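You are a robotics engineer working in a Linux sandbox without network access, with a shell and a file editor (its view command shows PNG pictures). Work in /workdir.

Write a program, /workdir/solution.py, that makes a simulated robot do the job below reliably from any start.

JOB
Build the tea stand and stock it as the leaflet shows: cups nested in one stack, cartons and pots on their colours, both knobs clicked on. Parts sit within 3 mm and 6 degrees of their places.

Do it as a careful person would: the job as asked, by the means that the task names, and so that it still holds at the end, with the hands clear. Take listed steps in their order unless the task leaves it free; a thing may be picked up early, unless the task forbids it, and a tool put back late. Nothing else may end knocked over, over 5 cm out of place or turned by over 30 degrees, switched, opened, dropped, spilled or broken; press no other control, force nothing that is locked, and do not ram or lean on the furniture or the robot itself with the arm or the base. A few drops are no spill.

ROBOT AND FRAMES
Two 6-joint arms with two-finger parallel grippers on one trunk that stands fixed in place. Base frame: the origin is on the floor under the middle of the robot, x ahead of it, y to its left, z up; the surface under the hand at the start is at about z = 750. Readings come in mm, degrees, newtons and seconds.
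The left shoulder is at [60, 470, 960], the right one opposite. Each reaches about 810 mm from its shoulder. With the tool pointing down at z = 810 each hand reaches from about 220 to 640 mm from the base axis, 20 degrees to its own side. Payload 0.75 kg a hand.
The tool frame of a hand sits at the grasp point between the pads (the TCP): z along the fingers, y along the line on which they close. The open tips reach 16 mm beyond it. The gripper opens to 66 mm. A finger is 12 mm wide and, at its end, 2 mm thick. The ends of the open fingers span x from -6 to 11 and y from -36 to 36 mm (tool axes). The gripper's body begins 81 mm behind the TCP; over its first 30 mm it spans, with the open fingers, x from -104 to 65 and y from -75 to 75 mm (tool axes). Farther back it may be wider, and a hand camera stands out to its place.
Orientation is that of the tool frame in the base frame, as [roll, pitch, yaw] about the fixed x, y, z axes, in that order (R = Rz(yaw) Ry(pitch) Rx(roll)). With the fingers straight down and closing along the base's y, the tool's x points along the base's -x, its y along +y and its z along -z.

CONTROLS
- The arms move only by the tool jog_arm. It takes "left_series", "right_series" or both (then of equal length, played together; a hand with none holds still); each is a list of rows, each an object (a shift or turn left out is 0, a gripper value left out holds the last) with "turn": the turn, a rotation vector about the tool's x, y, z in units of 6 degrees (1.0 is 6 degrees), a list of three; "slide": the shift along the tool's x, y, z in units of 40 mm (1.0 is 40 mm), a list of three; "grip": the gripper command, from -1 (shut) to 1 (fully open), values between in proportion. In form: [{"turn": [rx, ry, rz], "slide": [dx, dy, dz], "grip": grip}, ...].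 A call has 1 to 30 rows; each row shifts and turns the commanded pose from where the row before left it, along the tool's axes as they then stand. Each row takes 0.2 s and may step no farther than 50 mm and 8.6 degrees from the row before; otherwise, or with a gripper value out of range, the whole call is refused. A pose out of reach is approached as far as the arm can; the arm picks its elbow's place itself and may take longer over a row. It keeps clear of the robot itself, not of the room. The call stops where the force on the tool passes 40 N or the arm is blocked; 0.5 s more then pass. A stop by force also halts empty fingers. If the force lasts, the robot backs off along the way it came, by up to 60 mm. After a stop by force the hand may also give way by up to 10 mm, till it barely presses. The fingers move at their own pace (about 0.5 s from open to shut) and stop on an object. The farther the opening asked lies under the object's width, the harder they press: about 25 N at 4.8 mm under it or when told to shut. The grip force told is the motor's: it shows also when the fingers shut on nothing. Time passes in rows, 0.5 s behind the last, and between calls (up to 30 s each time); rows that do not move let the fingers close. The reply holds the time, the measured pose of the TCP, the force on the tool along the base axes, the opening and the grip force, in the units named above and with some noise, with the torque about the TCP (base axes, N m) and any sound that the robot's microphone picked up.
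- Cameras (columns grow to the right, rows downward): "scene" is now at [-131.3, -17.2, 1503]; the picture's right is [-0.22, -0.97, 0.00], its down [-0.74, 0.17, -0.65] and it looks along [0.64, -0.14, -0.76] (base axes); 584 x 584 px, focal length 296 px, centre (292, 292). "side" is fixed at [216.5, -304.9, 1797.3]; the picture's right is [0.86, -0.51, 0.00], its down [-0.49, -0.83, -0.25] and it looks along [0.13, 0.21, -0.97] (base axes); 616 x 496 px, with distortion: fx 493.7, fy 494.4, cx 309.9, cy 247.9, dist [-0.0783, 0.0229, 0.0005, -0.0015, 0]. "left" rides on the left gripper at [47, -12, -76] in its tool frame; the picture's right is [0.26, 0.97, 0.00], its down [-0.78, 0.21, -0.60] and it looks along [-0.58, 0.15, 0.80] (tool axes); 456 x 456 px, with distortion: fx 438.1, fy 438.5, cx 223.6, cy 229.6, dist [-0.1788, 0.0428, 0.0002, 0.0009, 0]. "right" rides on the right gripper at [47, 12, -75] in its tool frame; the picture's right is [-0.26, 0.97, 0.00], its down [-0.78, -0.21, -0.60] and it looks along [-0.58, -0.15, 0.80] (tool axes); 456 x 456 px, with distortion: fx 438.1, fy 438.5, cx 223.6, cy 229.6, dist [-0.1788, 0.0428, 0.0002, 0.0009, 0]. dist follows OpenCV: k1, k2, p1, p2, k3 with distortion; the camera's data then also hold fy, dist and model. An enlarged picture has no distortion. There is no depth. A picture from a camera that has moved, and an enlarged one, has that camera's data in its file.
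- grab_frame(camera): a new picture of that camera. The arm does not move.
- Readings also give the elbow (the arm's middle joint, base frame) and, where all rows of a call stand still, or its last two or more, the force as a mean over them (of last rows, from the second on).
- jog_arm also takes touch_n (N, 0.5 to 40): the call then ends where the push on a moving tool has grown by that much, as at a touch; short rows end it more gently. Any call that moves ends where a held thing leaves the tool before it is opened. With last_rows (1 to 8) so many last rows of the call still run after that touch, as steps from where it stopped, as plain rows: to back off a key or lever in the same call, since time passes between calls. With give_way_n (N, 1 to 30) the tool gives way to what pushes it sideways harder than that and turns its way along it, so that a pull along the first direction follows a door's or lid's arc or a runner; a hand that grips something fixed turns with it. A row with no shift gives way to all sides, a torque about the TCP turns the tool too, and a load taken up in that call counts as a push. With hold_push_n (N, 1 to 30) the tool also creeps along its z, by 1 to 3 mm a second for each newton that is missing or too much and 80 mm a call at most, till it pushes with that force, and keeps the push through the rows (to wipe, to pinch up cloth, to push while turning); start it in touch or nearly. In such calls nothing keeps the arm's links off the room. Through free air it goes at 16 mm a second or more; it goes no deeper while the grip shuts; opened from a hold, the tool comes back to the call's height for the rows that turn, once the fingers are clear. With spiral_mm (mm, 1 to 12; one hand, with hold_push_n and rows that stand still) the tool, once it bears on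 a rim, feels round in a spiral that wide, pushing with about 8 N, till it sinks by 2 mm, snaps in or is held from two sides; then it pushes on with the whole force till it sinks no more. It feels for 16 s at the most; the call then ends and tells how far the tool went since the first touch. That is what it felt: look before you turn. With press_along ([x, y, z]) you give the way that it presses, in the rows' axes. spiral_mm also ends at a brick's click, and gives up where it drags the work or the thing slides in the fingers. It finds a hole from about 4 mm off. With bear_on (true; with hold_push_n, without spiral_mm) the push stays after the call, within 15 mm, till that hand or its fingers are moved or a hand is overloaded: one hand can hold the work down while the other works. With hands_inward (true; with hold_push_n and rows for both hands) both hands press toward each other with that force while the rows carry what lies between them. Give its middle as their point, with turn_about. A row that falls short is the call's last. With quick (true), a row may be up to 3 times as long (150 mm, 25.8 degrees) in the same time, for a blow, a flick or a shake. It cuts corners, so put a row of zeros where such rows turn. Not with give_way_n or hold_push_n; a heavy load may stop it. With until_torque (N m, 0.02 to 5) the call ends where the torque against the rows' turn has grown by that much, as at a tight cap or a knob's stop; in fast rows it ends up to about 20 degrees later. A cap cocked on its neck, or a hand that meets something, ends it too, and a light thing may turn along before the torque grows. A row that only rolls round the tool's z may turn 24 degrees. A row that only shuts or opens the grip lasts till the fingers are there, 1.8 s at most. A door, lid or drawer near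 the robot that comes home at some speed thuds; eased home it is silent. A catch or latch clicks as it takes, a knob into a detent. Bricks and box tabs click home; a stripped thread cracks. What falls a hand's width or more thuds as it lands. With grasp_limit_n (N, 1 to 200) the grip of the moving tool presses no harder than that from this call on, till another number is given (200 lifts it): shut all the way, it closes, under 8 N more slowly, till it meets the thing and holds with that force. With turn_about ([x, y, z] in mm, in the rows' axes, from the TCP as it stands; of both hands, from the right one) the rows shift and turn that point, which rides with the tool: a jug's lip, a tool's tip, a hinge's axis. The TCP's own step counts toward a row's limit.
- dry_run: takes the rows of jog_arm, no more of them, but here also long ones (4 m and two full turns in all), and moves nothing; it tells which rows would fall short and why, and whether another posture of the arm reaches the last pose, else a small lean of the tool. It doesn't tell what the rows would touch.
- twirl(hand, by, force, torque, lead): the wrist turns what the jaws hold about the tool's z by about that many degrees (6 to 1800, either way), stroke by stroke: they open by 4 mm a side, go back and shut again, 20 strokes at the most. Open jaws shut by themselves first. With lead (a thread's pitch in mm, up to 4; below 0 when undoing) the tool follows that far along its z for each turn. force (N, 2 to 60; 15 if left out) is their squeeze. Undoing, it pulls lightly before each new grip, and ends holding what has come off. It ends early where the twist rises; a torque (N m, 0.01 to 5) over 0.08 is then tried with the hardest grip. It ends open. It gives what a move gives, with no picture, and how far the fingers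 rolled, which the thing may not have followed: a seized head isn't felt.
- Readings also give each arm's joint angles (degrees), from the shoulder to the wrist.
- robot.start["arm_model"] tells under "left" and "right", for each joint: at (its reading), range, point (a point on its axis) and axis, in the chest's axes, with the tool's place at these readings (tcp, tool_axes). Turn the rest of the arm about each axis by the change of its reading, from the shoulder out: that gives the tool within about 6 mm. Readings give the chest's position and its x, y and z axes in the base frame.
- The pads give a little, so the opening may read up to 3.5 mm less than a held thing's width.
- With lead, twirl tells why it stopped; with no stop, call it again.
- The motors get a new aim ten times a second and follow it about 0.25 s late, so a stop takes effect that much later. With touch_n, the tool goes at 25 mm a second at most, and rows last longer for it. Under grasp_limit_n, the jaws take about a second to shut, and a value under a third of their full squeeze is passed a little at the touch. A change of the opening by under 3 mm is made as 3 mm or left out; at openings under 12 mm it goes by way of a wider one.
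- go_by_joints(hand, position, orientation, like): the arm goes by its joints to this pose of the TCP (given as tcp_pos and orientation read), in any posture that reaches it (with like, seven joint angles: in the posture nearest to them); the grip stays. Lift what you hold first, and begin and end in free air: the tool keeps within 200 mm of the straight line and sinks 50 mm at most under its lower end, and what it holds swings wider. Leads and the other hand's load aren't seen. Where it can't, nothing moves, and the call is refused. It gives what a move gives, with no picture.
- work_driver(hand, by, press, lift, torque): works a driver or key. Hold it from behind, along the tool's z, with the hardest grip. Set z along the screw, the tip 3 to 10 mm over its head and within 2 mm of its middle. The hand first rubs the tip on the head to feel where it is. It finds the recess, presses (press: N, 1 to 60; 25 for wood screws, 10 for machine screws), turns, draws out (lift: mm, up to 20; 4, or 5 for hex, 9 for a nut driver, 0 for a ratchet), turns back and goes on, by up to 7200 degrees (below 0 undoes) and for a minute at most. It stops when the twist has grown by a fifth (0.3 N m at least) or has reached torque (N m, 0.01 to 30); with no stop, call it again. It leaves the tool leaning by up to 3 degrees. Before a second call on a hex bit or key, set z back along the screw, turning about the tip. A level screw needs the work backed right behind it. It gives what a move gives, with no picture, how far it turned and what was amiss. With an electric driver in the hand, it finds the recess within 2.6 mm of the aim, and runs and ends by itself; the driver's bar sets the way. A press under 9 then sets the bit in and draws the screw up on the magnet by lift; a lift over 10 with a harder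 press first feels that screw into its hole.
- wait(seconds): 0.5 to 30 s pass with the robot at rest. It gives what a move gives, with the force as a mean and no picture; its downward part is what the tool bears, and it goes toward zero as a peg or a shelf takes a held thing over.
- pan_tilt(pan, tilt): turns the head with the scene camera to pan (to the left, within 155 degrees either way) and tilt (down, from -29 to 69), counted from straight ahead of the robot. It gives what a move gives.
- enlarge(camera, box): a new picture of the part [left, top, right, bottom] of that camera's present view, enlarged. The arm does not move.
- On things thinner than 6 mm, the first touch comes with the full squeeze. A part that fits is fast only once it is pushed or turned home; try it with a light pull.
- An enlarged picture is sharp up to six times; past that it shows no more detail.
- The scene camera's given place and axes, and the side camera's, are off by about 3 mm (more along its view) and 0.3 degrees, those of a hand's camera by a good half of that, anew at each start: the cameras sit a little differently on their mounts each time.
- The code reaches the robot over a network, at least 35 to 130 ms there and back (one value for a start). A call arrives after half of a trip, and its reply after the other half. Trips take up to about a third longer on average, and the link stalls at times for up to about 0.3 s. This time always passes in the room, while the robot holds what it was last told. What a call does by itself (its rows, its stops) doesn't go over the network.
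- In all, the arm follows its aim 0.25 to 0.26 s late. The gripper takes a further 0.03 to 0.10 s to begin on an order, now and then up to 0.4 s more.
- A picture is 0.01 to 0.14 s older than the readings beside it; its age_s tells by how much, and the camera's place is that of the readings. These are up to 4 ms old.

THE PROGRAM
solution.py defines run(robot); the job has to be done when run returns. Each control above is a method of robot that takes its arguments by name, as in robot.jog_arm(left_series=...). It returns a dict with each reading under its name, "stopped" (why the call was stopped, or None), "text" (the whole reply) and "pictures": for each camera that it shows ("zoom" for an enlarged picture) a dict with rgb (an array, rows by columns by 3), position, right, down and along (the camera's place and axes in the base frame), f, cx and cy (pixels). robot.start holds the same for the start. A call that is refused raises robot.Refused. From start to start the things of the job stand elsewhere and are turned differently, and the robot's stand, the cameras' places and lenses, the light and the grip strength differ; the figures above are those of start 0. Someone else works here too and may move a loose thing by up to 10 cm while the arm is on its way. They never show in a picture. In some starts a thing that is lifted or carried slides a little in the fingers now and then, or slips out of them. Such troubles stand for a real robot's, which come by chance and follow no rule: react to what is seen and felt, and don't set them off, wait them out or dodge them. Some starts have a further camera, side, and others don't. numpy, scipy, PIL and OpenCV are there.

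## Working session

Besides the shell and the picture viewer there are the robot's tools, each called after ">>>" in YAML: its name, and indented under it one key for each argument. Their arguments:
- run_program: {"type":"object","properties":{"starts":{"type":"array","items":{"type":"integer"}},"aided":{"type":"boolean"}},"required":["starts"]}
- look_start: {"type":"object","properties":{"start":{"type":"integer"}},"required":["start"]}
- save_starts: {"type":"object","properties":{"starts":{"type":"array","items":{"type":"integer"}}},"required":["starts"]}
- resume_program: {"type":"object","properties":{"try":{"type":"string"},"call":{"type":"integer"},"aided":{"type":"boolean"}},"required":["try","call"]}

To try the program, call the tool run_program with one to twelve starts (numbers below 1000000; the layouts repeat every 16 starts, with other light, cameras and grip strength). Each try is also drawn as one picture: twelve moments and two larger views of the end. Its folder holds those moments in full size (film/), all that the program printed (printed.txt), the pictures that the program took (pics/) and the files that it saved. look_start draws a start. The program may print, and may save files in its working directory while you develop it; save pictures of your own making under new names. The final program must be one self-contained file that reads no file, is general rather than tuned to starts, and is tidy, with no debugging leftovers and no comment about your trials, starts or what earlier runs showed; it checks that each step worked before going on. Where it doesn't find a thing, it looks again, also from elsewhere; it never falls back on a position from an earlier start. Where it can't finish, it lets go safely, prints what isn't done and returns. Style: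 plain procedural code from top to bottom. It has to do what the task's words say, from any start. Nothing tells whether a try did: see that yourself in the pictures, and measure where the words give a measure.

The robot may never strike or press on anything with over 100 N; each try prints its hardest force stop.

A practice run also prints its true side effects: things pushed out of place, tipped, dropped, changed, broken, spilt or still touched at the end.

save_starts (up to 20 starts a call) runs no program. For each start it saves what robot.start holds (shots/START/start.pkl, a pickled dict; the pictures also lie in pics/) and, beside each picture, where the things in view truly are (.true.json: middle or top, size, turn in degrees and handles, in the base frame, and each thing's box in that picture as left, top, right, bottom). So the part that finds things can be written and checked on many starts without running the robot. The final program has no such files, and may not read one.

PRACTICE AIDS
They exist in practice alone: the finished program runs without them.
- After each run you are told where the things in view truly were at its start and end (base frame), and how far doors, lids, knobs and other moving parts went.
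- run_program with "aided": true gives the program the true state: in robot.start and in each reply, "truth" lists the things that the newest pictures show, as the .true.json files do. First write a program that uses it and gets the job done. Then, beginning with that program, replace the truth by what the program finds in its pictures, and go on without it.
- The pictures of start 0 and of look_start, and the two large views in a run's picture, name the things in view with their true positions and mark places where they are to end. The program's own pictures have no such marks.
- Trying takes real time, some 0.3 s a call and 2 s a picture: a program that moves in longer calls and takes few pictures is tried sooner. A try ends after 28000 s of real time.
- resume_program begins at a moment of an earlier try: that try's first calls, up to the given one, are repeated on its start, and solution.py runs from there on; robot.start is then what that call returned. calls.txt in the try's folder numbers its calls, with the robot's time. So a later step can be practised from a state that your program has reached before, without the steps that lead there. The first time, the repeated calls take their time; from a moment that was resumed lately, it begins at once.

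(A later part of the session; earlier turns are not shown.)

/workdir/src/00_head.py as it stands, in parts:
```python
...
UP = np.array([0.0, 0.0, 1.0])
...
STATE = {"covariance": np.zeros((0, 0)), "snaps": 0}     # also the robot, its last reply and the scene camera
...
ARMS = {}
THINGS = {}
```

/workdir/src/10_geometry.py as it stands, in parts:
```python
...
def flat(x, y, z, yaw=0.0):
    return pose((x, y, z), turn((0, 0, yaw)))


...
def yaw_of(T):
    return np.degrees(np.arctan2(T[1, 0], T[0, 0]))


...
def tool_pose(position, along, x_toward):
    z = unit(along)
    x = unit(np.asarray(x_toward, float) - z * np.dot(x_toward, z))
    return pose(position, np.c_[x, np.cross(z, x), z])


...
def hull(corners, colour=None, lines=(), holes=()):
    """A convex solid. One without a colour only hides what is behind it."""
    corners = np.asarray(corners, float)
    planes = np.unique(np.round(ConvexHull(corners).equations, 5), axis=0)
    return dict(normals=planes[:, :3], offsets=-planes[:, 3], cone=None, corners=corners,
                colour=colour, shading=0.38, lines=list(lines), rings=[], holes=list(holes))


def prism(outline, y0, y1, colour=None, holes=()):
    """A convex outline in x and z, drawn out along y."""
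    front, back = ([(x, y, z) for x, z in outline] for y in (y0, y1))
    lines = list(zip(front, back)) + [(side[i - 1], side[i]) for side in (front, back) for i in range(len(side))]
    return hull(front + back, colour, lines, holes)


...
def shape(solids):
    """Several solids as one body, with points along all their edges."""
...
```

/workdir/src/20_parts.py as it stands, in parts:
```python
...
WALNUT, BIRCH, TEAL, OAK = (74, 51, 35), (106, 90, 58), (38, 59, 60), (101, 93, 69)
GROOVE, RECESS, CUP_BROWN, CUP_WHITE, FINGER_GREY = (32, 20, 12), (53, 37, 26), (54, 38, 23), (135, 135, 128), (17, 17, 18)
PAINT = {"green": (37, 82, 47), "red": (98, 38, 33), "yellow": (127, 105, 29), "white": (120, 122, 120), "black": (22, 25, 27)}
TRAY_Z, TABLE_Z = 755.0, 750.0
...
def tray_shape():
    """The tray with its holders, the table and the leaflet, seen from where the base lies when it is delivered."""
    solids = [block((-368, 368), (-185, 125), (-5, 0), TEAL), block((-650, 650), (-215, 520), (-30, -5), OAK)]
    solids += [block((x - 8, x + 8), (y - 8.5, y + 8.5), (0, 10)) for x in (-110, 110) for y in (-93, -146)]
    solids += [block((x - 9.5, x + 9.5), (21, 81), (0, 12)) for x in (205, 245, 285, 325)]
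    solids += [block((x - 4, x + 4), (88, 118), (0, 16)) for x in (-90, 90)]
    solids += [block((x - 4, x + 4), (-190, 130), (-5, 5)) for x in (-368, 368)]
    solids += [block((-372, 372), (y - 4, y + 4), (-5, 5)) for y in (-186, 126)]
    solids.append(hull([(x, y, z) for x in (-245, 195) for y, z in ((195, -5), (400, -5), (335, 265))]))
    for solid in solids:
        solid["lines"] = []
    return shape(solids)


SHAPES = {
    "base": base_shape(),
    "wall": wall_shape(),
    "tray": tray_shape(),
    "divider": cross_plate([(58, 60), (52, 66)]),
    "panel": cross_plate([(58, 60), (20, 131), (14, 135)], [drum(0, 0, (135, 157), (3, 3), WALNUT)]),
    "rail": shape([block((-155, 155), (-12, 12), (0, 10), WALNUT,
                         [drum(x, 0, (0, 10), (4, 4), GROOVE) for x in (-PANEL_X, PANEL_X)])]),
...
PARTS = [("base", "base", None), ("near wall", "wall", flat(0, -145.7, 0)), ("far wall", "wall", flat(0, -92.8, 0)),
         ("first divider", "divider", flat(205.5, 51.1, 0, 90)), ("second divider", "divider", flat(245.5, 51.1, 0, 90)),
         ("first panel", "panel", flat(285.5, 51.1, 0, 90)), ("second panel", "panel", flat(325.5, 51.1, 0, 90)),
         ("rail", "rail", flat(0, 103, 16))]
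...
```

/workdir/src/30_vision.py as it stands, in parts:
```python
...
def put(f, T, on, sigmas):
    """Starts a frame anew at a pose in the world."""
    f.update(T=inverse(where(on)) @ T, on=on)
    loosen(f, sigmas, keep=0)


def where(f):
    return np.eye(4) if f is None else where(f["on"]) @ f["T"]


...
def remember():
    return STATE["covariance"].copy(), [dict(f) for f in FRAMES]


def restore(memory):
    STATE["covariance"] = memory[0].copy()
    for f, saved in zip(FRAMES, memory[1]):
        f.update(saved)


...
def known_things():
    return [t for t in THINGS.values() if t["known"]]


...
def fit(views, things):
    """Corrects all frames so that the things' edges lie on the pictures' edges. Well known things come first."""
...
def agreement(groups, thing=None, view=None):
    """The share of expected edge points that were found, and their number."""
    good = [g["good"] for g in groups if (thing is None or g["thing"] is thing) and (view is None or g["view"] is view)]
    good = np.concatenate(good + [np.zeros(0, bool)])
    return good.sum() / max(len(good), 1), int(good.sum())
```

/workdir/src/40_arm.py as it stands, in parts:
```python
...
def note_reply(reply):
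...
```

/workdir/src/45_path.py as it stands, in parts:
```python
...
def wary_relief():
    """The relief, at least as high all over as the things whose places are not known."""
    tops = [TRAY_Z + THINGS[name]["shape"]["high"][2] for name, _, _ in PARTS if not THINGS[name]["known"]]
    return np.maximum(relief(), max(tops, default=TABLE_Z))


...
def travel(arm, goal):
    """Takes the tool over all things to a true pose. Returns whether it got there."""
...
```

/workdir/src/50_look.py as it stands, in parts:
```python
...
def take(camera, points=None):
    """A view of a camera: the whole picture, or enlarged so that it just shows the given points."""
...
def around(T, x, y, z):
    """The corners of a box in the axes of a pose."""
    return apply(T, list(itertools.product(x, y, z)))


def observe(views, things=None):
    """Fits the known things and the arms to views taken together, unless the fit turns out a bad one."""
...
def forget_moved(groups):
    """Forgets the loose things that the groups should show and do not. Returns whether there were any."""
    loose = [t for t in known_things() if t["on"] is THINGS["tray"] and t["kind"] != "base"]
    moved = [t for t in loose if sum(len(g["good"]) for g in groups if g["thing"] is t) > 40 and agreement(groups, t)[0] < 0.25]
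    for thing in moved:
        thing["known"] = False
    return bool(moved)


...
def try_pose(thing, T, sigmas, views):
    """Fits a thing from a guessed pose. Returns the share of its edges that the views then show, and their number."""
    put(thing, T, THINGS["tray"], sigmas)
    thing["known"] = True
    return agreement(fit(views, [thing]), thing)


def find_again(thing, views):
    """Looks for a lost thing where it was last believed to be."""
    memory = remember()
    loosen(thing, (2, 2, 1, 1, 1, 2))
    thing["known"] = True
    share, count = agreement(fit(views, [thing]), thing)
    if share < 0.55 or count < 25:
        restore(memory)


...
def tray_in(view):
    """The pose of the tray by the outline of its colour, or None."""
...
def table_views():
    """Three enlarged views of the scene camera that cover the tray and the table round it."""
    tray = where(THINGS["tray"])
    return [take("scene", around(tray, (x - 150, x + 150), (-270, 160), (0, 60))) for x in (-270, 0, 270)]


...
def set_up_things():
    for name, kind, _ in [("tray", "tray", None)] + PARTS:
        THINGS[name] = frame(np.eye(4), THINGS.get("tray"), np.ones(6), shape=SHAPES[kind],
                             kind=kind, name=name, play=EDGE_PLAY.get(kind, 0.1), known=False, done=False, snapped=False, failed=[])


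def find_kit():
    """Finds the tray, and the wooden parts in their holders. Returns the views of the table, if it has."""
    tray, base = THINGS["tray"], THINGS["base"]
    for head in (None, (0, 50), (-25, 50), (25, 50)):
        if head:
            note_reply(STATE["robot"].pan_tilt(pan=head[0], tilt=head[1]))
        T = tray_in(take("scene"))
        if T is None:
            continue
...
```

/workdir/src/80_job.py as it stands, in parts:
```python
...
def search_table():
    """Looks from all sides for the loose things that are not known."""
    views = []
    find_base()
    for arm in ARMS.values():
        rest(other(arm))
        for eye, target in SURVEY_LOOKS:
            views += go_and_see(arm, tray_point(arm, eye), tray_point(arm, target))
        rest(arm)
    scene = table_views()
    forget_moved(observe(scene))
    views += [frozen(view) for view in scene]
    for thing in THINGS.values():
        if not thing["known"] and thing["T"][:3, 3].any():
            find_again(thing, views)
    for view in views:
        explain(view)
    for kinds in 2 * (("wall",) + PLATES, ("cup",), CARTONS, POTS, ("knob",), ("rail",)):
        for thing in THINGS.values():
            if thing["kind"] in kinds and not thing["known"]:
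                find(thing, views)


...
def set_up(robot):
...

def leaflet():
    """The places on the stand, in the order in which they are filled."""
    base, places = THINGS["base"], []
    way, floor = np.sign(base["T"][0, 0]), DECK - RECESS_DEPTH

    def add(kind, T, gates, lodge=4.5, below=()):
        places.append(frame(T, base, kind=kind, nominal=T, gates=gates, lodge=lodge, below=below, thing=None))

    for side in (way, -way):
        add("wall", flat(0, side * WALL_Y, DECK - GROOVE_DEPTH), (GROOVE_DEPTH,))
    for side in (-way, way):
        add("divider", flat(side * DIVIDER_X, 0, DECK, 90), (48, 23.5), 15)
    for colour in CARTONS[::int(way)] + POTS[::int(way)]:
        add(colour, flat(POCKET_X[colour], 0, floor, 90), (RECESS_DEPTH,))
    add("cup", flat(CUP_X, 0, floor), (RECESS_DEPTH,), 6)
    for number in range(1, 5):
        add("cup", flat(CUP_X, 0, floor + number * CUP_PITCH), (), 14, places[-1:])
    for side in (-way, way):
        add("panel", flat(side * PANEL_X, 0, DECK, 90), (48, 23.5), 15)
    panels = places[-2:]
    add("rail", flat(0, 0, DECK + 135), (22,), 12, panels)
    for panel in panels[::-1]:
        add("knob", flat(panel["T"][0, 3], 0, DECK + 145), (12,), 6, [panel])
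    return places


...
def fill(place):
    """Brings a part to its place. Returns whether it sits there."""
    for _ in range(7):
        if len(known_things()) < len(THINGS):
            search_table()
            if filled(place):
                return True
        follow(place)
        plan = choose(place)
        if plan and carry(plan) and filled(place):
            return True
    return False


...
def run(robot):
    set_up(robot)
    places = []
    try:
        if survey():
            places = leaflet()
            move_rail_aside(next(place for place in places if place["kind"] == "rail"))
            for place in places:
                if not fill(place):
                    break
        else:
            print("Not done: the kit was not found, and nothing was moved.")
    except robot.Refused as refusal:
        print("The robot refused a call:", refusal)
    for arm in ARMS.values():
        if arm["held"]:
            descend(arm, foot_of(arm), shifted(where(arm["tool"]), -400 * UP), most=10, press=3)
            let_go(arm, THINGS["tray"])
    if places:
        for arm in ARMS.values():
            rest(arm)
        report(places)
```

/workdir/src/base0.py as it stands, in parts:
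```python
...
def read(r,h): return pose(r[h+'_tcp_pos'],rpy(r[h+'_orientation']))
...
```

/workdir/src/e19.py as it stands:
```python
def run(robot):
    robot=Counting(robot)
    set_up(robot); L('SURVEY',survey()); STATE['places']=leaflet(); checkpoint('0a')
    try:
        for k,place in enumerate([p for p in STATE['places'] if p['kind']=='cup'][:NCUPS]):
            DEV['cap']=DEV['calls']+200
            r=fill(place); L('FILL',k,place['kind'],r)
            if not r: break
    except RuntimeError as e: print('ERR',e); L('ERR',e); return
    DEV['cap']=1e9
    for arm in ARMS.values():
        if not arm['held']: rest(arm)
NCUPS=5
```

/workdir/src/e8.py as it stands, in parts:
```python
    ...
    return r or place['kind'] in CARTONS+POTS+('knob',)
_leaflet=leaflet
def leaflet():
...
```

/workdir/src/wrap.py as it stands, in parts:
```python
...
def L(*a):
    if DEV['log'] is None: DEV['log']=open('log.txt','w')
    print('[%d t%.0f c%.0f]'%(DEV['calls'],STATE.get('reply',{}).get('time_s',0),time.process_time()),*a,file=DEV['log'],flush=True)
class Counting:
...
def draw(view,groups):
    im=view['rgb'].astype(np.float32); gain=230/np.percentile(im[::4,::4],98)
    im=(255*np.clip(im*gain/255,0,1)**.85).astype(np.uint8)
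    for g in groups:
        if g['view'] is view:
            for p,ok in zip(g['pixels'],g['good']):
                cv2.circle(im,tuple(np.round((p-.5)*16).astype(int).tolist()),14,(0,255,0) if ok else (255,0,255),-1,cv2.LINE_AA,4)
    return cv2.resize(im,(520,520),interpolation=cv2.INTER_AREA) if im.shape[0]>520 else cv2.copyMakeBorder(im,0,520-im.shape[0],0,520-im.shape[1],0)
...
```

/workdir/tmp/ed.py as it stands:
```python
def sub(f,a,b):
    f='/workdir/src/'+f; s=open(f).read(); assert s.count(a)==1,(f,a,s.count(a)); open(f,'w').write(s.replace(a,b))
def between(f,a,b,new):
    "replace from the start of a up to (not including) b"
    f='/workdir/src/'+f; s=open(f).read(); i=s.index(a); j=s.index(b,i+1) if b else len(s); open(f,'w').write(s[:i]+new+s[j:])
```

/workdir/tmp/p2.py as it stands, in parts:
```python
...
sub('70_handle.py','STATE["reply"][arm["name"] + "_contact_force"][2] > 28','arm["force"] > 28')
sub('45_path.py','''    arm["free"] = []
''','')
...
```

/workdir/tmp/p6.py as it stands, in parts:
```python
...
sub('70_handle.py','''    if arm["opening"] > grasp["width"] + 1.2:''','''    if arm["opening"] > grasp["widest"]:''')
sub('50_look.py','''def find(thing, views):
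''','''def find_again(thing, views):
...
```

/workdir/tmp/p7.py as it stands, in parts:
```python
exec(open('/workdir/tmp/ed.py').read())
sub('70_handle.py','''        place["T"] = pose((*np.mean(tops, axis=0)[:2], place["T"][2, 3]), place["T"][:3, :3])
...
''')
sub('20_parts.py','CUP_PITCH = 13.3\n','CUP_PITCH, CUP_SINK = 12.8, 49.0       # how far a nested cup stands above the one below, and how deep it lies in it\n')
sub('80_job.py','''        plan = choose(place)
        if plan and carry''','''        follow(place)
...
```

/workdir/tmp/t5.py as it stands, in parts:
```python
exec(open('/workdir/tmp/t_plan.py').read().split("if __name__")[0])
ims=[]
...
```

```bash
cd /workdir; rm -rf src_old7; cp -r src src_old7; cat > tmp/p8.py <<'EOF'
exec(open('/workdir/tmp/ed.py').read())
s=open('/workdir/src/20_parts.py').read().replace('CUP_WHITE','PAPER'); open('/workdir/src/20_parts.py','w').write(s)
sub('20_parts.py','''    """The tray with its holders, the table and the leaflet, seen from where the base lies when it is delivered."""''','''    """The tray with its holders and the table, seen from where the base lies when it is delivered."""''')
sub('20_parts.py','''    solids.append(hull([(x, y, z) for x in (-245, 195) for y, z in ((195, -5), (400, -5), (335, 265))]))
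''','')
sub('20_parts.py','''    "tray": tray_shape(),
''','''    "tray": tray_shape(),
    "leaflet": shape([prism([(0, 0), (3, 0), (143, 264), (140, 264)], -210, 210, PAPER)]),
    "easel": shape([prism([(-10, 0), (205, 0), (140, 275)], -218, 218)]),       # the room that the leaflet takes up
''')
sub('50_look.py','''if t["on"] is THINGS["tray"] and t["kind"] != "base"]''','''if t["on"] is THINGS["tray"] and t["kind"] != "base"]''')
sub('50_look.py','''def find_again(thing, views):''','''def best_pose(thing, guesses, sigmas, views):
    """Fits a thing from the best of several guessed poses. Returns whether it is known now."""
    memory, outcomes = remember(), []
    for T in guesses:
        share, count = try_pose(thing, T, sigmas, views)
        outcomes.append((share * count, share, remember()))
        restore(memory)
    _, share, best = max(outcomes, key=lambda outcome: outcome[0])
    restore(best if share > 0.5 else memory)
    return share > 0.5


def find_again(thing, views):''')
sub('50_look.py','''[("tray", "tray", None)] + PARTS''','''[("tray", "tray", None), ("leaflet", "leaflet", None)] + PARTS''')
between('50_look.py','def find_kit():',None,'''def missing_parts():
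    return [THINGS[name] for name, _, _ in PARTS if not THINGS[name]["known"]]


def find_leaflet():
    """Looks for the leaflet behind the tray, which from then on only counts as an obstacle."""
    tray, leaflet = where(THINGS["tray"]), THINGS["leaflet"]
    views = [take("scene", around(tray, (-340, 340), (150, 350), (0, 270)))]
    guesses = [tray @ flat(x, 195, TABLE_Z - TRAY_Z, 90) for x in range(-150, 151, 50)]
    if best_pose(leaflet, guesses, (18, 25, 0.1, 0.03, 0.03, 6), views):
        leaflet.update(kind="easel", shape=SHAPES["easel"])


def find_kit():
    """Finds the tray, the wooden parts in their holders and the base. Returns whether it has."""
    tray, base = THINGS["tray"], THINGS["base"]
    for head in (None, (0, 50), (-25, 50), (25, 50)):
        if head:
            note_reply(STATE["robot"].pan_tilt(pan=head[0], tilt=head[1]))
        T = tray_in(take("scene"))
        if T is None:
            continue
        put(tray, T, None, (8, 8, 0.1, 0.02, 0.02, 1.2))
        tray["known"] = True
        holders = [THINGS[name] for name, _, home in PARTS if home is not None]
        for name, _, home in PARTS:
            if home is not None:
                put(THINGS[name], T @ home, tray, (0.8, 0.4, 0.1, 0.4, 0.05, 0.15))
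                THINGS[name]["known"] = True
        views = table_views()
        if agreement(observe(views, holders))[0] < 0.5:
            continue
        if best_pose(base, [where(tray) @ flat(0, 0, 0, yaw) for yaw in (0, 180)], (15, 8, 0.1, 0.03, 0.03, 2.5), views):
            find_leaflet()
            return True
    return False


''')
sub('45_path.py','''    tops = [TRAY_Z + THINGS[name]["shape"]["high"][2] for name, _, _ in PARTS if not THINGS[name]["known"]]
''','''    tops = [TRAY_Z + thing["shape"]["high"][2] for thing in missing_parts()]
''')
s=open('/workdir/src/80_job.py').read().replace('if len(known_things()) < len(THINGS):','if missing_parts():'); open('/workdir/src/80_job.py','w').write(s)
sub('80_job.py','''    scene = table_views()
''','''    if not THINGS["leaflet"]["known"]:
        find_leaflet()
    scene = table_views()
''')
sub('80_job.py','''    for thing in THINGS.values():
        if not thing["known"] and thing["T"][:3, 3].any():''','''    for thing in missing_parts():
        if thing["T"][:3, 3].any():''')
sub('80_job.py','''        for thing in THINGS.values():
            if thing["kind"] in kinds and not thing["known"]:''','''        for thing in missing_parts():
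            if thing["kind"] in kinds:''')
s=open('/workdir/src/80_job.py').read().replace('def leaflet():','def list_places():').replace('places = leaflet()','places = list_places()'); open('/workdir/src/80_job.py','w').write(s)
import glob,re
for f in glob.glob('/workdir/src/e*.py')+['/workdir/src/wrap.py','/workdir/tmp/t_plan.py']:
    s=open(f).read(); n=re.sub(r'(?<![a-z_])leaflet\(\)','list_places()',s).replace('_leaflet=leaflet','_leaflet=list_places')
    if n!=s: open(f,'w').write(n)
EOF
python tmp/p8.py && cat > src/e22.py <<'EOF'
def run(robot):
    robot=Counting(robot); set_up(robot)
    for arm in ARMS.values(): travel(arm, tool_pose((300, arm["side"] * 520, 1080), -UP, (-1, 0, 0)))
    global best_pose
    bp=best_pose
    def best_pose(thing,guesses,sigmas,views):
        if thing['name']=='leaflet':
            m=remember()
            for T in guesses:
                r=try_pose(thing,T,sigmas,views); L(r,thing['T'][:3,3],yaw_of(thing['T'])); restore(m)
        r=bp(thing,guesses,sigmas,views)
        if thing['name']=='leaflet' and r:
            G=fit(views,[thing]); print(agreement(G),thing['T'][:3,3],round(yaw_of(thing['T']),1)); cv2.imwrite('leaf.jpg',draw(views[0],G)[...,::-1])
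        return r
    print(find_kit())
EOF
./build.sh e22; grep -n "list_places" src/wrap.py src/e8.py src/e19.py
```

```text
src/e8.py:11:_leaflet=list_places
src/e8.py:12:def list_places():
src/e19.py:3:    set_up(robot); L('SURVEY',survey()); STATE['places']=list_places(); checkpoint('0a')
```

>>> run_program:
  starts: [0,1,2,3,4,6,7,8,10,12,14,15]

```text
start 0: the program ran to its end; ended at 14 s after 8 calls; force stops 0; side effects: none; picture: runs/045_start0/film.png
truly, at the start (base frame, mm): stand base middle [467.0, -141.0, 768.0], turned -91.0 degrees; long wall middle [374.0, -139.0, 783.0], turned -91.0 degrees; long wall middle [321.0, -139.0, 783.0], turned -91.0 degrees; short divider middle [515.0, -347.0, 788.0], turned -91.0 degrees; short divider middle [514.0, -387.0, 788.0], turned -91.0 degrees; tall end panel middle [514.0, -427.0, 833.0], turned -91.0 degrees; tall end panel middle [513.0, -467.0, 833.0], turned -91.0 degrees; top rail middle [570.0, -142.0, 776.0], turned -91.0 degrees; small tea cup middle [321.0, 199.0, 786.0], turned -145.0 degrees; small tea cup middle [441.0, 175.0, 786.0], turned -91.0 degrees; small tea cup middle [548.0, 196.0, 786.0], turned 22.0 degrees; small tea cup middle [355.0, 57.0, 786.0], turned 1.0 degrees; small tea cup middle [429.0, 82.0, 786.0], turned -91.0 degrees; tea carton middle [392.0, -405.0, 794.0], turned -91.0 degrees; tea carton middle [391.0, -465.0, 794.0], turned -91.0 degrees; tea carton middle [410.0, -345.0, 794.0], turned 149.0 degrees
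truly, at the end (base frame, mm): stand base middle [467.0, -141.0, 768.0], turned -91.0 degrees; long wall middle [374.0, -139.0, 783.0], turned -91.0 degrees; long wall middle [321.0, -139.0, 783.0], turned -91.0 degrees; short divider middle [515.0, -347.0, 788.0], turned -91.0 degrees; short divider middle [514.0, -387.0, 788.0], turned -91.0 degrees; tall end panel middle [514.0, -427.0, 833.0], turned -91.0 degrees; tall end panel middle [513.0, -467.0, 833.0], turned -91.0 degrees; top rail middle [570.0, -142.0, 776.0], turned -91.0 degrees; small tea cup middle [321.0, 199.0, 786.0], turned -145.0 degrees; small tea cup middle [441.0, 175.0, 786.0], turned -91.0 degrees; small tea cup middle [548.0, 196.0, 786.0], turned 22.0 degrees; small tea cup middle [355.0, 57.0, 786.0], turned 1.0 degrees; small tea cup middle [429.0, 82.0, 786.0], turned -91.0 degrees; tea carton middle [392.0, -405.0, 794.0], turned -91.0 degrees; tea carton middle [391.0, -465.0, 794.0], turned -91.0 degrees; tea carton middle [410.0, -345.0, 794.0], turned 149.0 degrees
(np.float64(0.8773584905660378), 93) [-26.64 205.73  -4.99] 91.6
True

start 1: the program ran to its end; ended at 14 s after 7 calls; force stops 0; side effects: none; picture: runs/045_start1/film.png
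truly, at the start (base frame, mm): stand base middle [566.0, -49.0, 768.0], turned -89.0 degrees; long wall middle [473.0, -50.0, 783.0], turned -89.0 degrees; long wall middle [420.0, -51.0, 783.0], turned -89.0 degrees; short divider middle [620.0, -253.0, 788.0], turned -89.0 degrees; short divider middle [620.0, -293.0, 788.0], turned -89.0 degrees; tall end panel middle [620.0, -333.0, 833.0], turned -89.0 degrees; tall end panel middle [621.0, -373.0, 833.0], turned -89.0 degrees; top rail middle [669.0, -48.0, 776.0], turned -89.0 degrees; small tea cup middle [432.0, 265.0, 786.0], turned -89.0 degrees; small tea cup middle [534.0, 293.0, 786.0], turned -93.0 degrees; small tea cup middle [653.0, 290.0, 786.0], turned 34.0 degrees; small tea cup middle [428.0, 172.0, 786.0], turned -89.0 degrees; small tea cup middle [523.0, 173.0, 786.0], turned -89.0 degrees; tea carton middle [513.0, -317.0, 794.0], turned -26.0 degrees; tea carton middle [499.0, -375.0, 794.0], turned -89.0 degrees; tea carton middle [498.0, -255.0, 794.0], turned -89.0 degrees
truly, at the end (base frame, mm): stand base middle [566.0, -49.0, 768.0], turned -89.0 degrees; long wall middle [473.0, -50.0, 783.0], turned -89.0 degrees; long wall middle [420.0, -51.0, 783.0], turned -89.0 degrees; short divider middle [620.0, -253.0, 788.0], turned -89.0 degrees; short divider middle [620.0, -293.0, 788.0], turned -89.0 degrees; tall end panel middle [620.0, -333.0, 833.0], turned -89.0 degrees; tall end panel middle [621.0, -373.0, 833.0], turned -89.0 degrees; top rail middle [669.0, -48.0, 776.0], turned -89.0 degrees; small tea cup middle [432.0, 265.0, 786.0], turned -89.0 degrees; small tea cup middle [534.0, 293.0, 786.0], turned -93.0 degrees; small tea cup middle [653.0, 290.0, 786.0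], turned 34.0 degrees; small tea cup middle [428.0, 172.0, 786.0], turned -89.0 degrees; small tea cup middle [523.0, 173.0, 786.0], turned -89.0 degrees; tea carton middle [513.0, -317.0, 794.0], turned -26.0 degrees; tea carton middle [499.0, -375.0, 794.0], turned -89.0 degrees; tea carton middle [498.0, -255.0, 794.0], turned -89.0 degrees
(np.float64(0.9047619047619048), 114) [117.89 189.37  -4.99] 90.2
True

start 2: the program ran to its end; ended at 13 s after 7 calls; force stops 0; side effects: none; picture: runs/045_start2/film.png
truly, at the start (base frame, mm): stand base middle [481.0, -142.0, 768.0], turned -90.0 degrees; long wall middle [388.0, -142.0, 783.0], turned -90.0 degrees; long wall middle [335.0, -142.0, 783.0], turned -90.0 degrees; short divider middle [533.0, -347.0, 788.0], turned -90.0 degrees; short divider middle [533.0, -387.0, 788.0], turned -90.0 degrees; tall end panel middle [534.0, -427.0, 833.0], turned -90.0 degrees; tall end panel middle [534.0, -467.0, 833.0], turned -90.0 degrees; top rail middle [584.0, -141.0, 776.0], turned -90.0 degrees; small tea cup middle [319.0, 178.0, 786.0], turned 171.0 degrees; small tea cup middle [450.0, 200.0, 786.0], turned 152.0 degrees; small tea cup middle [542.0, 196.0, 786.0], turned 6.0 degrees; small tea cup middle [345.0, 80.0, 786.0], turned -90.0 degrees; small tea cup middle [440.0, 80.0, 786.0], turned -90.0 degrees; tea carton middle [336.0, -462.0, 794.0], turned 58.0 degrees; tea carton middle [350.0, -526.0, 789.0], turned -91.0 degrees; tea carton middle [411.0, -347.0, 794.0], turned -90.0 degrees
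truly, at the end (base frame, mm): stand base middle [481.0, -142.0, 768.0], turned -90.0 degrees; long wall middle [388.0, -142.0, 783.0], turned -90.0 degrees; long wall middle [335.0, -142.0, 783.0], turned -90.0 degrees; short divider middle [533.0, -347.0, 788.0], turned -90.0 degrees; short divider middle [533.0, -387.0, 788.0], turned -90.0 degrees; tall end panel middle [534.0, -427.0, 833.0], turned -90.0 degrees; tall end panel middle [534.0, -467.0, 833.0], turned -90.0 degrees; top rail middle [584.0, -141.0, 776.0], turned -90.0 degrees; small tea cup middle [319.0, 178.0, 786.0], turned 171.0 degrees; small tea cup middle [450.0, 200.0, 786.0], turned 152.0 degrees; small tea cup middle [542.0, 196.0, 786.0], turned 6.0 degrees; small tea cup middle [345.0, 80.0, 786.0], turned -90.0 degrees; small tea cup middle [440.0, 80.0, 786.0], turned -90.0 degrees; tea carton middle [336.0, -462.0, 794.0], turned 58.0 degrees; tea carton middle [350.0, -526.0, 789.0], turned -91.0 degrees; tea carton middle [411.0, -347.0, 794.0], turned -90.0 degrees
(np.float64(0.9099099099099099), 101) [ 70.49 190.95  -4.98] 87.6
True

start 3: the program ran to its end; ended at 15 s after 7 calls; force stops 0; side effects: none; picture: runs/045_start3/film.png
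truly, at the start (base frame, mm): stand base middle [471.0, 13.0, 768.0], turned -89.0 degrees; long wall middle [378.0, 13.0, 783.0], turned -89.0 degrees; long wall middle [325.0, 12.0, 783.0], turned -89.0 degrees; short divider middle [524.0, -191.0, 788.0], turned -89.0 degrees; short divider middle [524.0, -231.0, 788.0], turned -89.0 degrees; tall end panel middle [524.0, -271.0, 833.0], turned -89.0 degrees; tall end panel middle [525.0, -311.0, 833.0], turned -89.0 degrees; top rail middle [574.0, 14.0, 776.0], turned -89.0 degrees; small tea cup middle [337.0, 327.0, 786.0], turned -89.0 degrees; small tea cup middle [437.0, 328.0, 786.0], turned -89.0 degrees; small tea cup middle [539.0, 340.0, 786.0], turned 78.0 degrees; small tea cup middle [333.0, 234.0, 786.0], turned -89.0 degrees; small tea cup middle [428.0, 235.0, 786.0], turned -89.0 degrees; tea carton middle [420.0, -241.0, 794.0], turned 98.0 degrees; tea carton middle [417.0, -323.0, 794.0], turned 116.0 degrees; tea carton middle [402.0, -192.0, 794.0], turned -89.0 degrees
truly, at the end (base frame, mm): stand base middle [471.0, 13.0, 768.0], turned -89.0 degrees; long wall middle [378.0, 13.0, 783.0], turned -89.0 degrees; long wall middle [325.0, 12.0, 783.0], turned -89.0 degrees; short divider middle [524.0, -191.0, 788.0], turned -89.0 degrees; short divider middle [524.0, -231.0, 788.0], turned -89.0 degrees; tall end panel middle [524.0, -271.0, 833.0], turned -89.0 degrees; tall end panel middle [525.0, -311.0, 833.0], turned -89.0 degrees; top rail middle [574.0, 14.0, 776.0], turned -89.0 degrees; small tea cup middle [337.0, 327.0, 786.0], turned -89.0 degrees; small tea cup middle [437.0, 328.0, 786.0], turned -89.0 degrees; small tea cup middle [539.0, 340.0, 786.0], turned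 78.0 degrees; small tea cup middle [333.0, 234.0, 786.0], turned -89.0 degrees; small tea cup middle [428.0, 235.0, 786.0], turned -89.0 degrees; tea carton middle [420.0, -241.0, 794.0], turned 98.0 degrees; tea carton middle [417.0, -323.0, 794.0], turned 116.0 degrees; tea carton middle [402.0, -192.0, 794.0], turned -89.0 degrees
(np.float64(0.8880597014925373), 119) [ 89.82 195.34  -4.99] 96.8
True

start 4: the program ran to its end; ended at 14 s after 7 calls; force stops 0; side effects: none; picture: runs/045_start4/film.png
truly, at the start (base frame, mm): stand base middle [534.0, 10.0, 768.0], turned -90.0 degrees; long wall middle [441.0, 10.0, 783.0], turned -90.0 degrees; long wall middle [388.0, 10.0, 783.0], turned -90.0 degrees; short divider middle [585.0, -195.0, 788.0], turned -90.0 degrees; short divider middle [585.0, -235.0, 788.0], turned -90.0 degrees; tall end panel middle [585.0, -275.0, 833.0], turned -90.0 degrees; tall end panel middle [585.0, -315.0, 833.0], turned -90.0 degrees; top rail middle [637.0, 10.0, 776.0], turned -90.0 degrees; small tea cup middle [403.0, 325.0, 786.0], turned -90.0 degrees; small tea cup middle [503.0, 325.0, 786.0], turned -90.0 degrees; small tea cup middle [632.0, 348.0, 786.0], turned -171.0 degrees; small tea cup middle [412.0, 218.0, 786.0], turned 105.0 degrees; small tea cup middle [493.0, 232.0, 786.0], turned -90.0 degrees; tea carton middle [463.0, -255.0, 794.0], turned -90.0 degrees; tea carton middle [479.0, -322.0, 794.0], turned 141.0 degrees; tea carton middle [482.0, -192.0, 794.0], turned 135.0 degrees
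truly, at the end (base frame, mm): stand base middle [534.0, 10.0, 768.0], turned -90.0 degrees; long wall middle [441.0, 10.0, 783.0], turned -90.0 degrees; long wall middle [388.0, 10.0, 783.0], turned -90.0 degrees; short divider middle [585.0, -195.0, 788.0], turned -90.0 degrees; short divider middle [585.0, -235.0, 788.0], turned -90.0 degrees; tall end panel middle [585.0, -275.0, 833.0], turned -90.0 degrees; tall end panel middle [585.0, -315.0, 833.0], turned -90.0 degrees; top rail middle [637.0, 10.0, 776.0], turned -90.0 degrees; small tea cup middle [403.0, 325.0, 786.0], turned -90.0 degrees; small tea cup middle [503.0, 325.0, 786.0], turned -90.0 degrees; small tea cup middle [632.0, 348.0, 786.0], turned -171.0 degrees; small tea cup middle [412.0, 218.0, 786.0], turned 105.0 degrees; small tea cup middle [493.0, 232.0, 786.0], turned -90.0 degrees; tea carton middle [463.0, -255.0, 794.0], turned -90.0 degrees; tea carton middle [479.0, -322.0, 794.0], turned 141.0 degrees; tea carton middle [482.0, -192.0, 794.0], turned 135.0 degrees
(np.float64(0.8540145985401459), 117) [-14.92 178.34  -4.99] 86.6
True

start 6: the program ran to its end; ended at 14 s after 7 calls; force stops 0; side effects: none; picture: runs/045_start6/film.png
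truly, at the start (base frame, mm): stand base middle [479.0, -45.0, 768.0], turned -91.0 degrees; long wall middle [386.0, -44.0, 783.0], turned -91.0 degrees; long wall middle [333.0, -44.0, 783.0], turned -91.0 degrees; short divider middle [528.0, -251.0, 788.0], turned -91.0 degrees; short divider middle [528.0, -291.0, 788.0], turned -91.0 degrees; tall end panel middle [528.0, -331.0, 833.0], turned -91.0 degrees; tall end panel middle [527.0, -371.0, 833.0], turned -91.0 degrees; top rail middle [582.0, -46.0, 776.0], turned -91.0 degrees; small tea cup middle [352.0, 271.0, 786.0], turned -91.0 degrees; small tea cup middle [452.0, 270.0, 786.0], turned -91.0 degrees; small tea cup middle [552.0, 269.0, 786.0], turned -91.0 degrees; small tea cup middle [346.0, 178.0, 786.0], turned -91.0 degrees; small tea cup middle [441.0, 177.0, 786.0], turned -91.0 degrees; tea carton middle [304.0, -60.0, 794.0], turned 178.0 degrees; tea carton middle [405.0, -370.0, 794.0], turned -91.0 degrees; tea carton middle [423.0, -247.0, 794.0], turned 83.0 degrees
truly, at the end (base frame, mm): stand base middle [479.0, -45.0, 768.0], turned -91.0 degrees; long wall middle [386.0, -44.0, 783.0], turned -91.0 degrees; long wall middle [333.0, -44.0, 783.0], turned -91.0 degrees; short divider middle [528.0, -251.0, 788.0], turned -91.0 degrees; short divider middle [528.0, -291.0, 788.0], turned -91.0 degrees; tall end panel middle [528.0, -331.0, 833.0], turned -91.0 degrees; tall end panel middle [527.0, -371.0, 833.0], turned -91.0 degrees; top rail middle [582.0, -46.0, 776.0], turned -91.0 degrees; small tea cup middle [352.0, 271.0, 786.0], turned -91.0 degrees; small tea cup middle [452.0, 270.0, 786.0], turned -91.0 degrees; small tea cup middle [552.0, 269.0, 786.0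], turned -91.0 degrees; small tea cup middle [346.0, 178.0, 786.0], turned -91.0 degrees; small tea cup middle [441.0, 177.0, 786.0], turned -91.0 degrees; tea carton middle [304.0, -60.0, 794.0], turned 178.0 degrees; tea carton middle [405.0, -370.0, 794.0], turned -91.0 degrees; tea carton middle [423.0, -247.0, 794.0], turned 83.0 degrees
(np.float64(0.8691588785046729), 93) [  3.19 200.23  -4.99] 88.6
True

start 7: the program ran to its end; ended at 14 s after 7 calls; force stops 0; side effects: none; picture: runs/045_start7/film.png
truly, at the start (base frame, mm): stand base middle [484.0, -40.0, 768.0], turned -90.0 degrees; long wall middle [391.0, -40.0, 783.0], turned -90.0 degrees; long wall middle [338.0, -40.0, 783.0], turned -90.0 degrees; short divider middle [535.0, -245.0, 788.0], turned -90.0 degrees; short divider middle [535.0, -285.0, 788.0], turned -90.0 degrees; tall end panel middle [535.0, -325.0, 833.0], turned -90.0 degrees; tall end panel middle [535.0, -365.0, 833.0], turned -90.0 degrees; top rail middle [587.0, -40.0, 776.0], turned -90.0 degrees; small tea cup middle [376.0, 288.0, 786.0], turned 56.0 degrees; small tea cup middle [475.0, 276.0, 786.0], turned 80.0 degrees; small tea cup middle [571.0, 280.0, 786.0], turned 129.0 degrees; small tea cup middle [323.0, 154.0, 786.0], turned 1.0 degrees; small tea cup middle [443.0, 182.0, 786.0], turned -90.0 degrees; tea carton middle [413.0, -305.0, 794.0], turned -90.0 degrees; tea carton middle [413.0, -365.0, 794.0], turned -90.0 degrees; tea carton middle [413.0, -245.0, 794.0], turned -90.0 degrees
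truly, at the end (base frame, mm): stand base middle [484.0, -40.0, 768.0], turned -90.0 degrees; long wall middle [391.0, -40.0, 783.0], turned -90.0 degrees; long wall middle [338.0, -40.0, 783.0], turned -90.0 degrees; short divider middle [535.0, -245.0, 788.0], turned -90.0 degrees; short divider middle [535.0, -285.0, 788.0], turned -90.0 degrees; tall end panel middle [535.0, -325.0, 833.0], turned -90.0 degrees; tall end panel middle [535.0, -365.0, 833.0], turned -90.0 degrees; top rail middle [587.0, -40.0, 776.0], turned -90.0 degrees; small tea cup middle [376.0, 288.0, 786.0], turned 56.0 degrees; small tea cup middle [475.0, 276.0, 786.0], turned 80.0 degrees; small tea cup middle [571.0, 280.0, 786.0], turned 129.0 degrees; small tea cup middle [323.0, 154.0, 786.0], turned 1.0 degrees; small tea cup middle [443.0, 182.0, 786.0], turned -90.0 degrees; tea carton middle [413.0, -305.0, 794.0], turned -90.0 degrees; tea carton middle [413.0, -365.0, 794.0], turned -90.0 degrees; tea carton middle [413.0, -245.0, 794.0], turned -90.0 degrees
(np.float64(0.8545454545454545), 94) [ 61.82 156.94  -4.99] 89.1
True

start 8: the program ran to its end; ended at 14 s after 7 calls; force stops 0; side effects: none; picture: runs/045_start8/film.png
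truly, at the start (base frame, mm): stand base middle [463.0, 42.0, 768.0], turned -90.0 degrees; long wall middle [370.0, 42.0, 783.0], turned -90.0 degrees; long wall middle [317.0, 43.0, 783.0], turned -90.0 degrees; short divider middle [513.0, -163.0, 788.0], turned -90.0 degrees; short divider middle [513.0, -203.0, 788.0], turned -90.0 degrees; tall end panel middle [513.0, -243.0, 833.0], turned -90.0 degrees; tall end panel middle [513.0, -283.0, 833.0], turned -90.0 degrees; top rail middle [566.0, 41.0, 776.0], turned -90.0 degrees; small tea cup middle [356.0, 384.0, 786.0], turned -61.0 degrees; small tea cup middle [453.0, 343.0, 786.0], turned 81.0 degrees; small tea cup middle [552.0, 336.0, 786.0], turned -87.0 degrees; small tea cup middle [328.0, 265.0, 786.0], turned -90.0 degrees; small tea cup middle [423.0, 264.0, 786.0], turned -90.0 degrees; tea carton middle [391.0, -223.0, 794.0], turned -90.0 degrees; tea carton middle [388.0, -305.0, 794.0], turned -108.0 degrees; tea carton middle [363.0, -153.0, 794.0], turned -167.0 degrees
truly, at the end (base frame, mm): stand base middle [463.0, 42.0, 768.0], turned -90.0 degrees; long wall middle [370.0, 42.0, 783.0], turned -90.0 degrees; long wall middle [317.0, 43.0, 783.0], turned -90.0 degrees; short divider middle [513.0, -163.0, 788.0], turned -90.0 degrees; short divider middle [513.0, -203.0, 788.0], turned -90.0 degrees; tall end panel middle [513.0, -243.0, 833.0], turned -90.0 degrees; tall end panel middle [513.0, -283.0, 833.0], turned -90.0 degrees; top rail middle [566.0, 41.0, 776.0], turned -90.0 degrees; small tea cup middle [356.0, 384.0, 786.0], turned -61.0 degrees; small tea cup middle [453.0, 343.0, 786.0], turned 81.0 degrees; small tea cup middle [552.0, 336.0, 786.0], turned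 -87.0 degrees; small tea cup middle [328.0, 265.0, 786.0], turned -90.0 degrees; small tea cup middle [423.0, 264.0, 786.0], turned -90.0 degrees; tea carton middle [391.0, -223.0, 794.0], turned -90.0 degrees; tea carton middle [388.0, -305.0, 794.0], turned -108.0 degrees; tea carton middle [363.0, -153.0, 794.0], turned -167.0 degrees
(np.float64(0.8235294117647058), 112) [ 55.45 193.86  -4.99] 85.5
True

start 10: the program ran to its end; ended at 13 s after 7 calls; force stops 0; side effects: none; picture: runs/045_start10/film.png
truly, at the start (base frame, mm): stand base middle [534.0, -90.0, 768.0], turned -90.0 degrees; long wall middle [441.0, -90.0, 783.0], turned -90.0 degrees; long wall middle [388.0, -90.0, 783.0], turned -90.0 degrees; short divider middle [585.0, -295.0, 788.0], turned -90.0 degrees; short divider middle [585.0, -335.0, 788.0], turned -90.0 degrees; tall end panel middle [585.0, -375.0, 833.0], turned -90.0 degrees; tall end panel middle [585.0, -415.0, 833.0], turned -90.0 degrees; top rail middle [637.0, -90.0, 776.0], turned -90.0 degrees; small tea cup middle [371.0, 228.0, 786.0], turned -56.0 degrees; small tea cup middle [503.0, 225.0, 786.0], turned -90.0 degrees; small tea cup middle [602.0, 193.0, 786.0], turned -73.0 degrees; small tea cup middle [398.0, 132.0, 786.0], turned -90.0 degrees; small tea cup middle [493.0, 132.0, 786.0], turned -90.0 degrees; tea carton middle [450.0, -380.0, 794.0], turned 90.0 degrees; tea carton middle [387.0, -416.0, 794.0], turned 8.0 degrees; tea carton middle [463.0, -295.0, 794.0], turned -90.0 degrees
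truly, at the end (base frame, mm): stand base middle [534.0, -90.0, 768.0], turned -90.0 degrees; long wall middle [441.0, -90.0, 783.0], turned -90.0 degrees; long wall middle [388.0, -90.0, 783.0], turned -90.0 degrees; short divider middle [585.0, -295.0, 788.0], turned -90.0 degrees; short divider middle [585.0, -335.0, 788.0], turned -90.0 degrees; tall end panel middle [585.0, -375.0, 833.0], turned -90.0 degrees; tall end panel middle [585.0, -415.0, 833.0], turned -90.0 degrees; top rail middle [637.0, -90.0, 776.0], turned -90.0 degrees; small tea cup middle [371.0, 228.0, 786.0], turned -56.0 degrees; small tea cup middle [503.0, 225.0, 786.0], turned -90.0 degrees; small tea cup middle [602.0, 193.0, 786.0], turned -73.0 degrees; small tea cup middle [398.0, 132.0, 786.0], turned -90.0 degrees; small tea cup middle [493.0, 132.0, 786.0], turned -90.0 degrees; tea carton middle [450.0, -380.0, 794.0], turned 90.0 degrees; tea carton middle [387.0, -416.0, 794.0], turned 8.0 degrees; tea carton middle [463.0, -295.0, 794.0], turned -90.0 degrees
(np.float64(0.8103448275862069), 94) [-96.45 158.49  -4.99] 89.8
True

start 12: the program ran to its end; ended at 14 s after 7 calls; force stops 0; side effects: none; picture: runs/045_start12/film.png
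truly, at the start (base frame, mm): stand base middle [533.0, -56.0, 768.0], turned 91.0 degrees; long wall middle [441.0, -40.0, 783.0], turned -90.0 degrees; long wall middle [388.0, -40.0, 783.0], turned -90.0 degrees; short divider middle [585.0, -245.0, 788.0], turned -90.0 degrees; short divider middle [585.0, -285.0, 788.0], turned -90.0 degrees; tall end panel middle [585.0, -325.0, 833.0], turned -90.0 degrees; tall end panel middle [585.0, -365.0, 833.0], turned -90.0 degrees; top rail middle [637.0, -40.0, 776.0], turned -90.0 degrees; small tea cup middle [383.0, 273.0, 786.0], turned 52.0 degrees; small tea cup middle [519.0, 282.0, 786.0], turned -166.0 degrees; small tea cup middle [618.0, 263.0, 786.0], turned -81.0 degrees; small tea cup middle [389.0, 174.0, 786.0], turned 5.0 degrees; small tea cup middle [481.0, 162.0, 786.0], turned 16.0 degrees; tea carton middle [326.0, -68.0, 789.0], turned -5.0 degrees; tea carton middle [469.0, -301.0, 794.0], turned -118.0 degrees; tea carton middle [463.0, -245.0, 794.0], turned -90.0 degrees
truly, at the end (base frame, mm): stand base middle [533.0, -56.0, 768.0], turned 91.0 degrees; long wall middle [441.0, -40.0, 783.0], turned -90.0 degrees; long wall middle [388.0, -40.0, 783.0], turned -90.0 degrees; short divider middle [585.0, -245.0, 788.0], turned -90.0 degrees; short divider middle [585.0, -285.0, 788.0], turned -90.0 degrees; tall end panel middle [585.0, -325.0, 833.0], turned -90.0 degrees; tall end panel middle [585.0, -365.0, 833.0], turned -90.0 degrees; top rail middle [637.0, -40.0, 776.0], turned -90.0 degrees; small tea cup middle [383.0, 273.0, 786.0], turned 52.0 degrees; small tea cup middle [519.0, 282.0, 786.0], turned -166.0 degrees; small tea cup middle [618.0, 263.0, 786.0],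 turned -81.0 degrees; small tea cup middle [389.0, 174.0, 786.0], turned 5.0 degrees; small tea cup middle [481.0, 162.0, 786.0], turned 16.0 degrees; tea carton middle [326.0, -68.0, 789.0], turned -5.0 degrees; tea carton middle [469.0, -301.0, 794.0], turned -118.0 degrees; tea carton middle [463.0, -245.0, 794.0], turned -90.0 degrees
(np.float64(0.8731343283582089), 117) [ 39.79 189.67  -4.99] 90.3
True

start 14: the program ran to its end; ended at 13 s after 7 calls; force stops 0; side effects: none; picture: runs/045_start14/film.png
truly, at the start (base frame, mm): stand base middle [465.0, -92.0, 768.0], turned -91.0 degrees; long wall middle [372.0, -90.0, 783.0], turned -91.0 degrees; long wall middle [319.0, -90.0, 783.0], turned -91.0 degrees; short divider middle [513.0, -297.0, 788.0], turned -91.0 degrees; short divider middle [512.0, -337.0, 788.0], turned -91.0 degrees; tall end panel middle [511.0, -377.0, 833.0], turned -91.0 degrees; tall end panel middle [511.0, -417.0, 833.0], turned -91.0 degrees; top rail middle [568.0, -93.0, 776.0], turned -91.0 degrees; small tea cup middle [338.0, 225.0, 786.0], turned -91.0 degrees; small tea cup middle [438.0, 224.0, 786.0], turned -91.0 degrees; small tea cup middle [538.0, 222.0, 786.0], turned -91.0 degrees; small tea cup middle [332.0, 132.0, 786.0], turned -91.0 degrees; small tea cup middle [427.0, 131.0, 786.0], turned -91.0 degrees; tea carton middle [390.0, -356.0, 794.0], turned -91.0 degrees; tea carton middle [414.0, -423.0, 794.0], turned -168.0 degrees; tea carton middle [391.0, -296.0, 794.0], turned -91.0 degrees
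truly, at the end (base frame, mm): stand base middle [465.0, -92.0, 768.0], turned -91.0 degrees; long wall middle [372.0, -90.0, 783.0], turned -91.0 degrees; long wall middle [319.0, -90.0, 783.0], turned -91.0 degrees; short divider middle [513.0, -297.0, 788.0], turned -91.0 degrees; short divider middle [512.0, -337.0, 788.0], turned -91.0 degrees; tall end panel middle [511.0, -377.0, 833.0], turned -91.0 degrees; tall end panel middle [511.0, -417.0, 833.0], turned -91.0 degrees; top rail middle [568.0, -93.0, 776.0], turned -91.0 degrees; small tea cup middle [338.0, 225.0, 786.0], turned -91.0 degrees; small tea cup middle [438.0, 224.0, 786.0], turned -91.0 degrees; small tea cup middle [538.0, 222.0, 786.0], turned -91.0 degrees; small tea cup middle [332.0, 132.0, 786.0], turned -91.0 degrees; small tea cup middle [427.0, 131.0, 786.0], turned -91.0 degrees; tea carton middle [390.0, -356.0, 794.0], turned -91.0 degrees; tea carton middle [414.0, -423.0, 794.0], turned -168.0 degrees; tea carton middle [391.0, -296.0, 794.0], turned -91.0 degrees
(np.float64(0.8818181818181818), 97) [-84.2  197.67  -4.99] 83.0
True

start 15: the program ran to its end; ended at 13 s after 7 calls; force stops 0; side effects: none; picture: runs/045_start15/film.png
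truly, at the start (base frame, mm): stand base middle [518.0, 15.0, 768.0], turned -92.0 degrees; long wall middle [425.0, 17.0, 783.0], turned -92.0 degrees; long wall middle [372.0, 19.0, 783.0], turned -92.0 degrees; short divider middle [564.0, -191.0, 788.0], turned -92.0 degrees; short divider middle [562.0, -231.0, 788.0], turned -92.0 degrees; tall end panel middle [561.0, -271.0, 833.0], turned -92.0 degrees; tall end panel middle [560.0, -311.0, 833.0], turned -92.0 degrees; top rail middle [621.0, 12.0, 776.0], turned -92.0 degrees; small tea cup middle [387.0, 349.0, 786.0], turned 97.0 degrees; small tea cup middle [496.0, 331.0, 786.0], turned -92.0 degrees; small tea cup middle [579.0, 331.0, 786.0], turned -81.0 degrees; small tea cup middle [401.0, 253.0, 786.0], turned 14.0 degrees; small tea cup middle [483.0, 238.0, 786.0], turned -92.0 degrees; tea carton middle [458.0, -243.0, 794.0], turned -91.0 degrees; tea carton middle [438.0, -308.0, 794.0], turned -92.0 degrees; tea carton middle [442.0, -188.0, 794.0], turned -92.0 degrees
truly, at the end (base frame, mm): stand base middle [518.0, 15.0, 768.0], turned -92.0 degrees; long wall middle [425.0, 17.0, 783.0], turned -92.0 degrees; long wall middle [372.0, 19.0, 783.0], turned -92.0 degrees; short divider middle [564.0, -191.0, 788.0], turned -92.0 degrees; short divider middle [562.0, -231.0, 788.0], turned -92.0 degrees; tall end panel middle [561.0, -271.0, 833.0], turned -92.0 degrees; tall end panel middle [560.0, -311.0, 833.0], turned -92.0 degrees; top rail middle [621.0, 12.0, 776.0], turned -92.0 degrees; small tea cup middle [387.0, 349.0, 786.0], turned 97.0 degrees; small tea cup middle [496.0, 331.0, 786.0], turned -92.0 degrees; small tea cup middle [579.0, 331.0, 786.0], turned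 -81.0 degrees; small tea cup middle [401.0, 253.0, 786.0], turned 14.0 degrees; small tea cup middle [483.0, 238.0, 786.0], turned -92.0 degrees; tea carton middle [458.0, -243.0, 794.0], turned -91.0 degrees; tea carton middle [438.0, -308.0, 794.0], turned -92.0 degrees; tea carton middle [442.0, -188.0, 794.0], turned -92.0 degrees
(np.float64(0.8702290076335878), 114) [116.7  192.81  -4.99] 93.2
True
```

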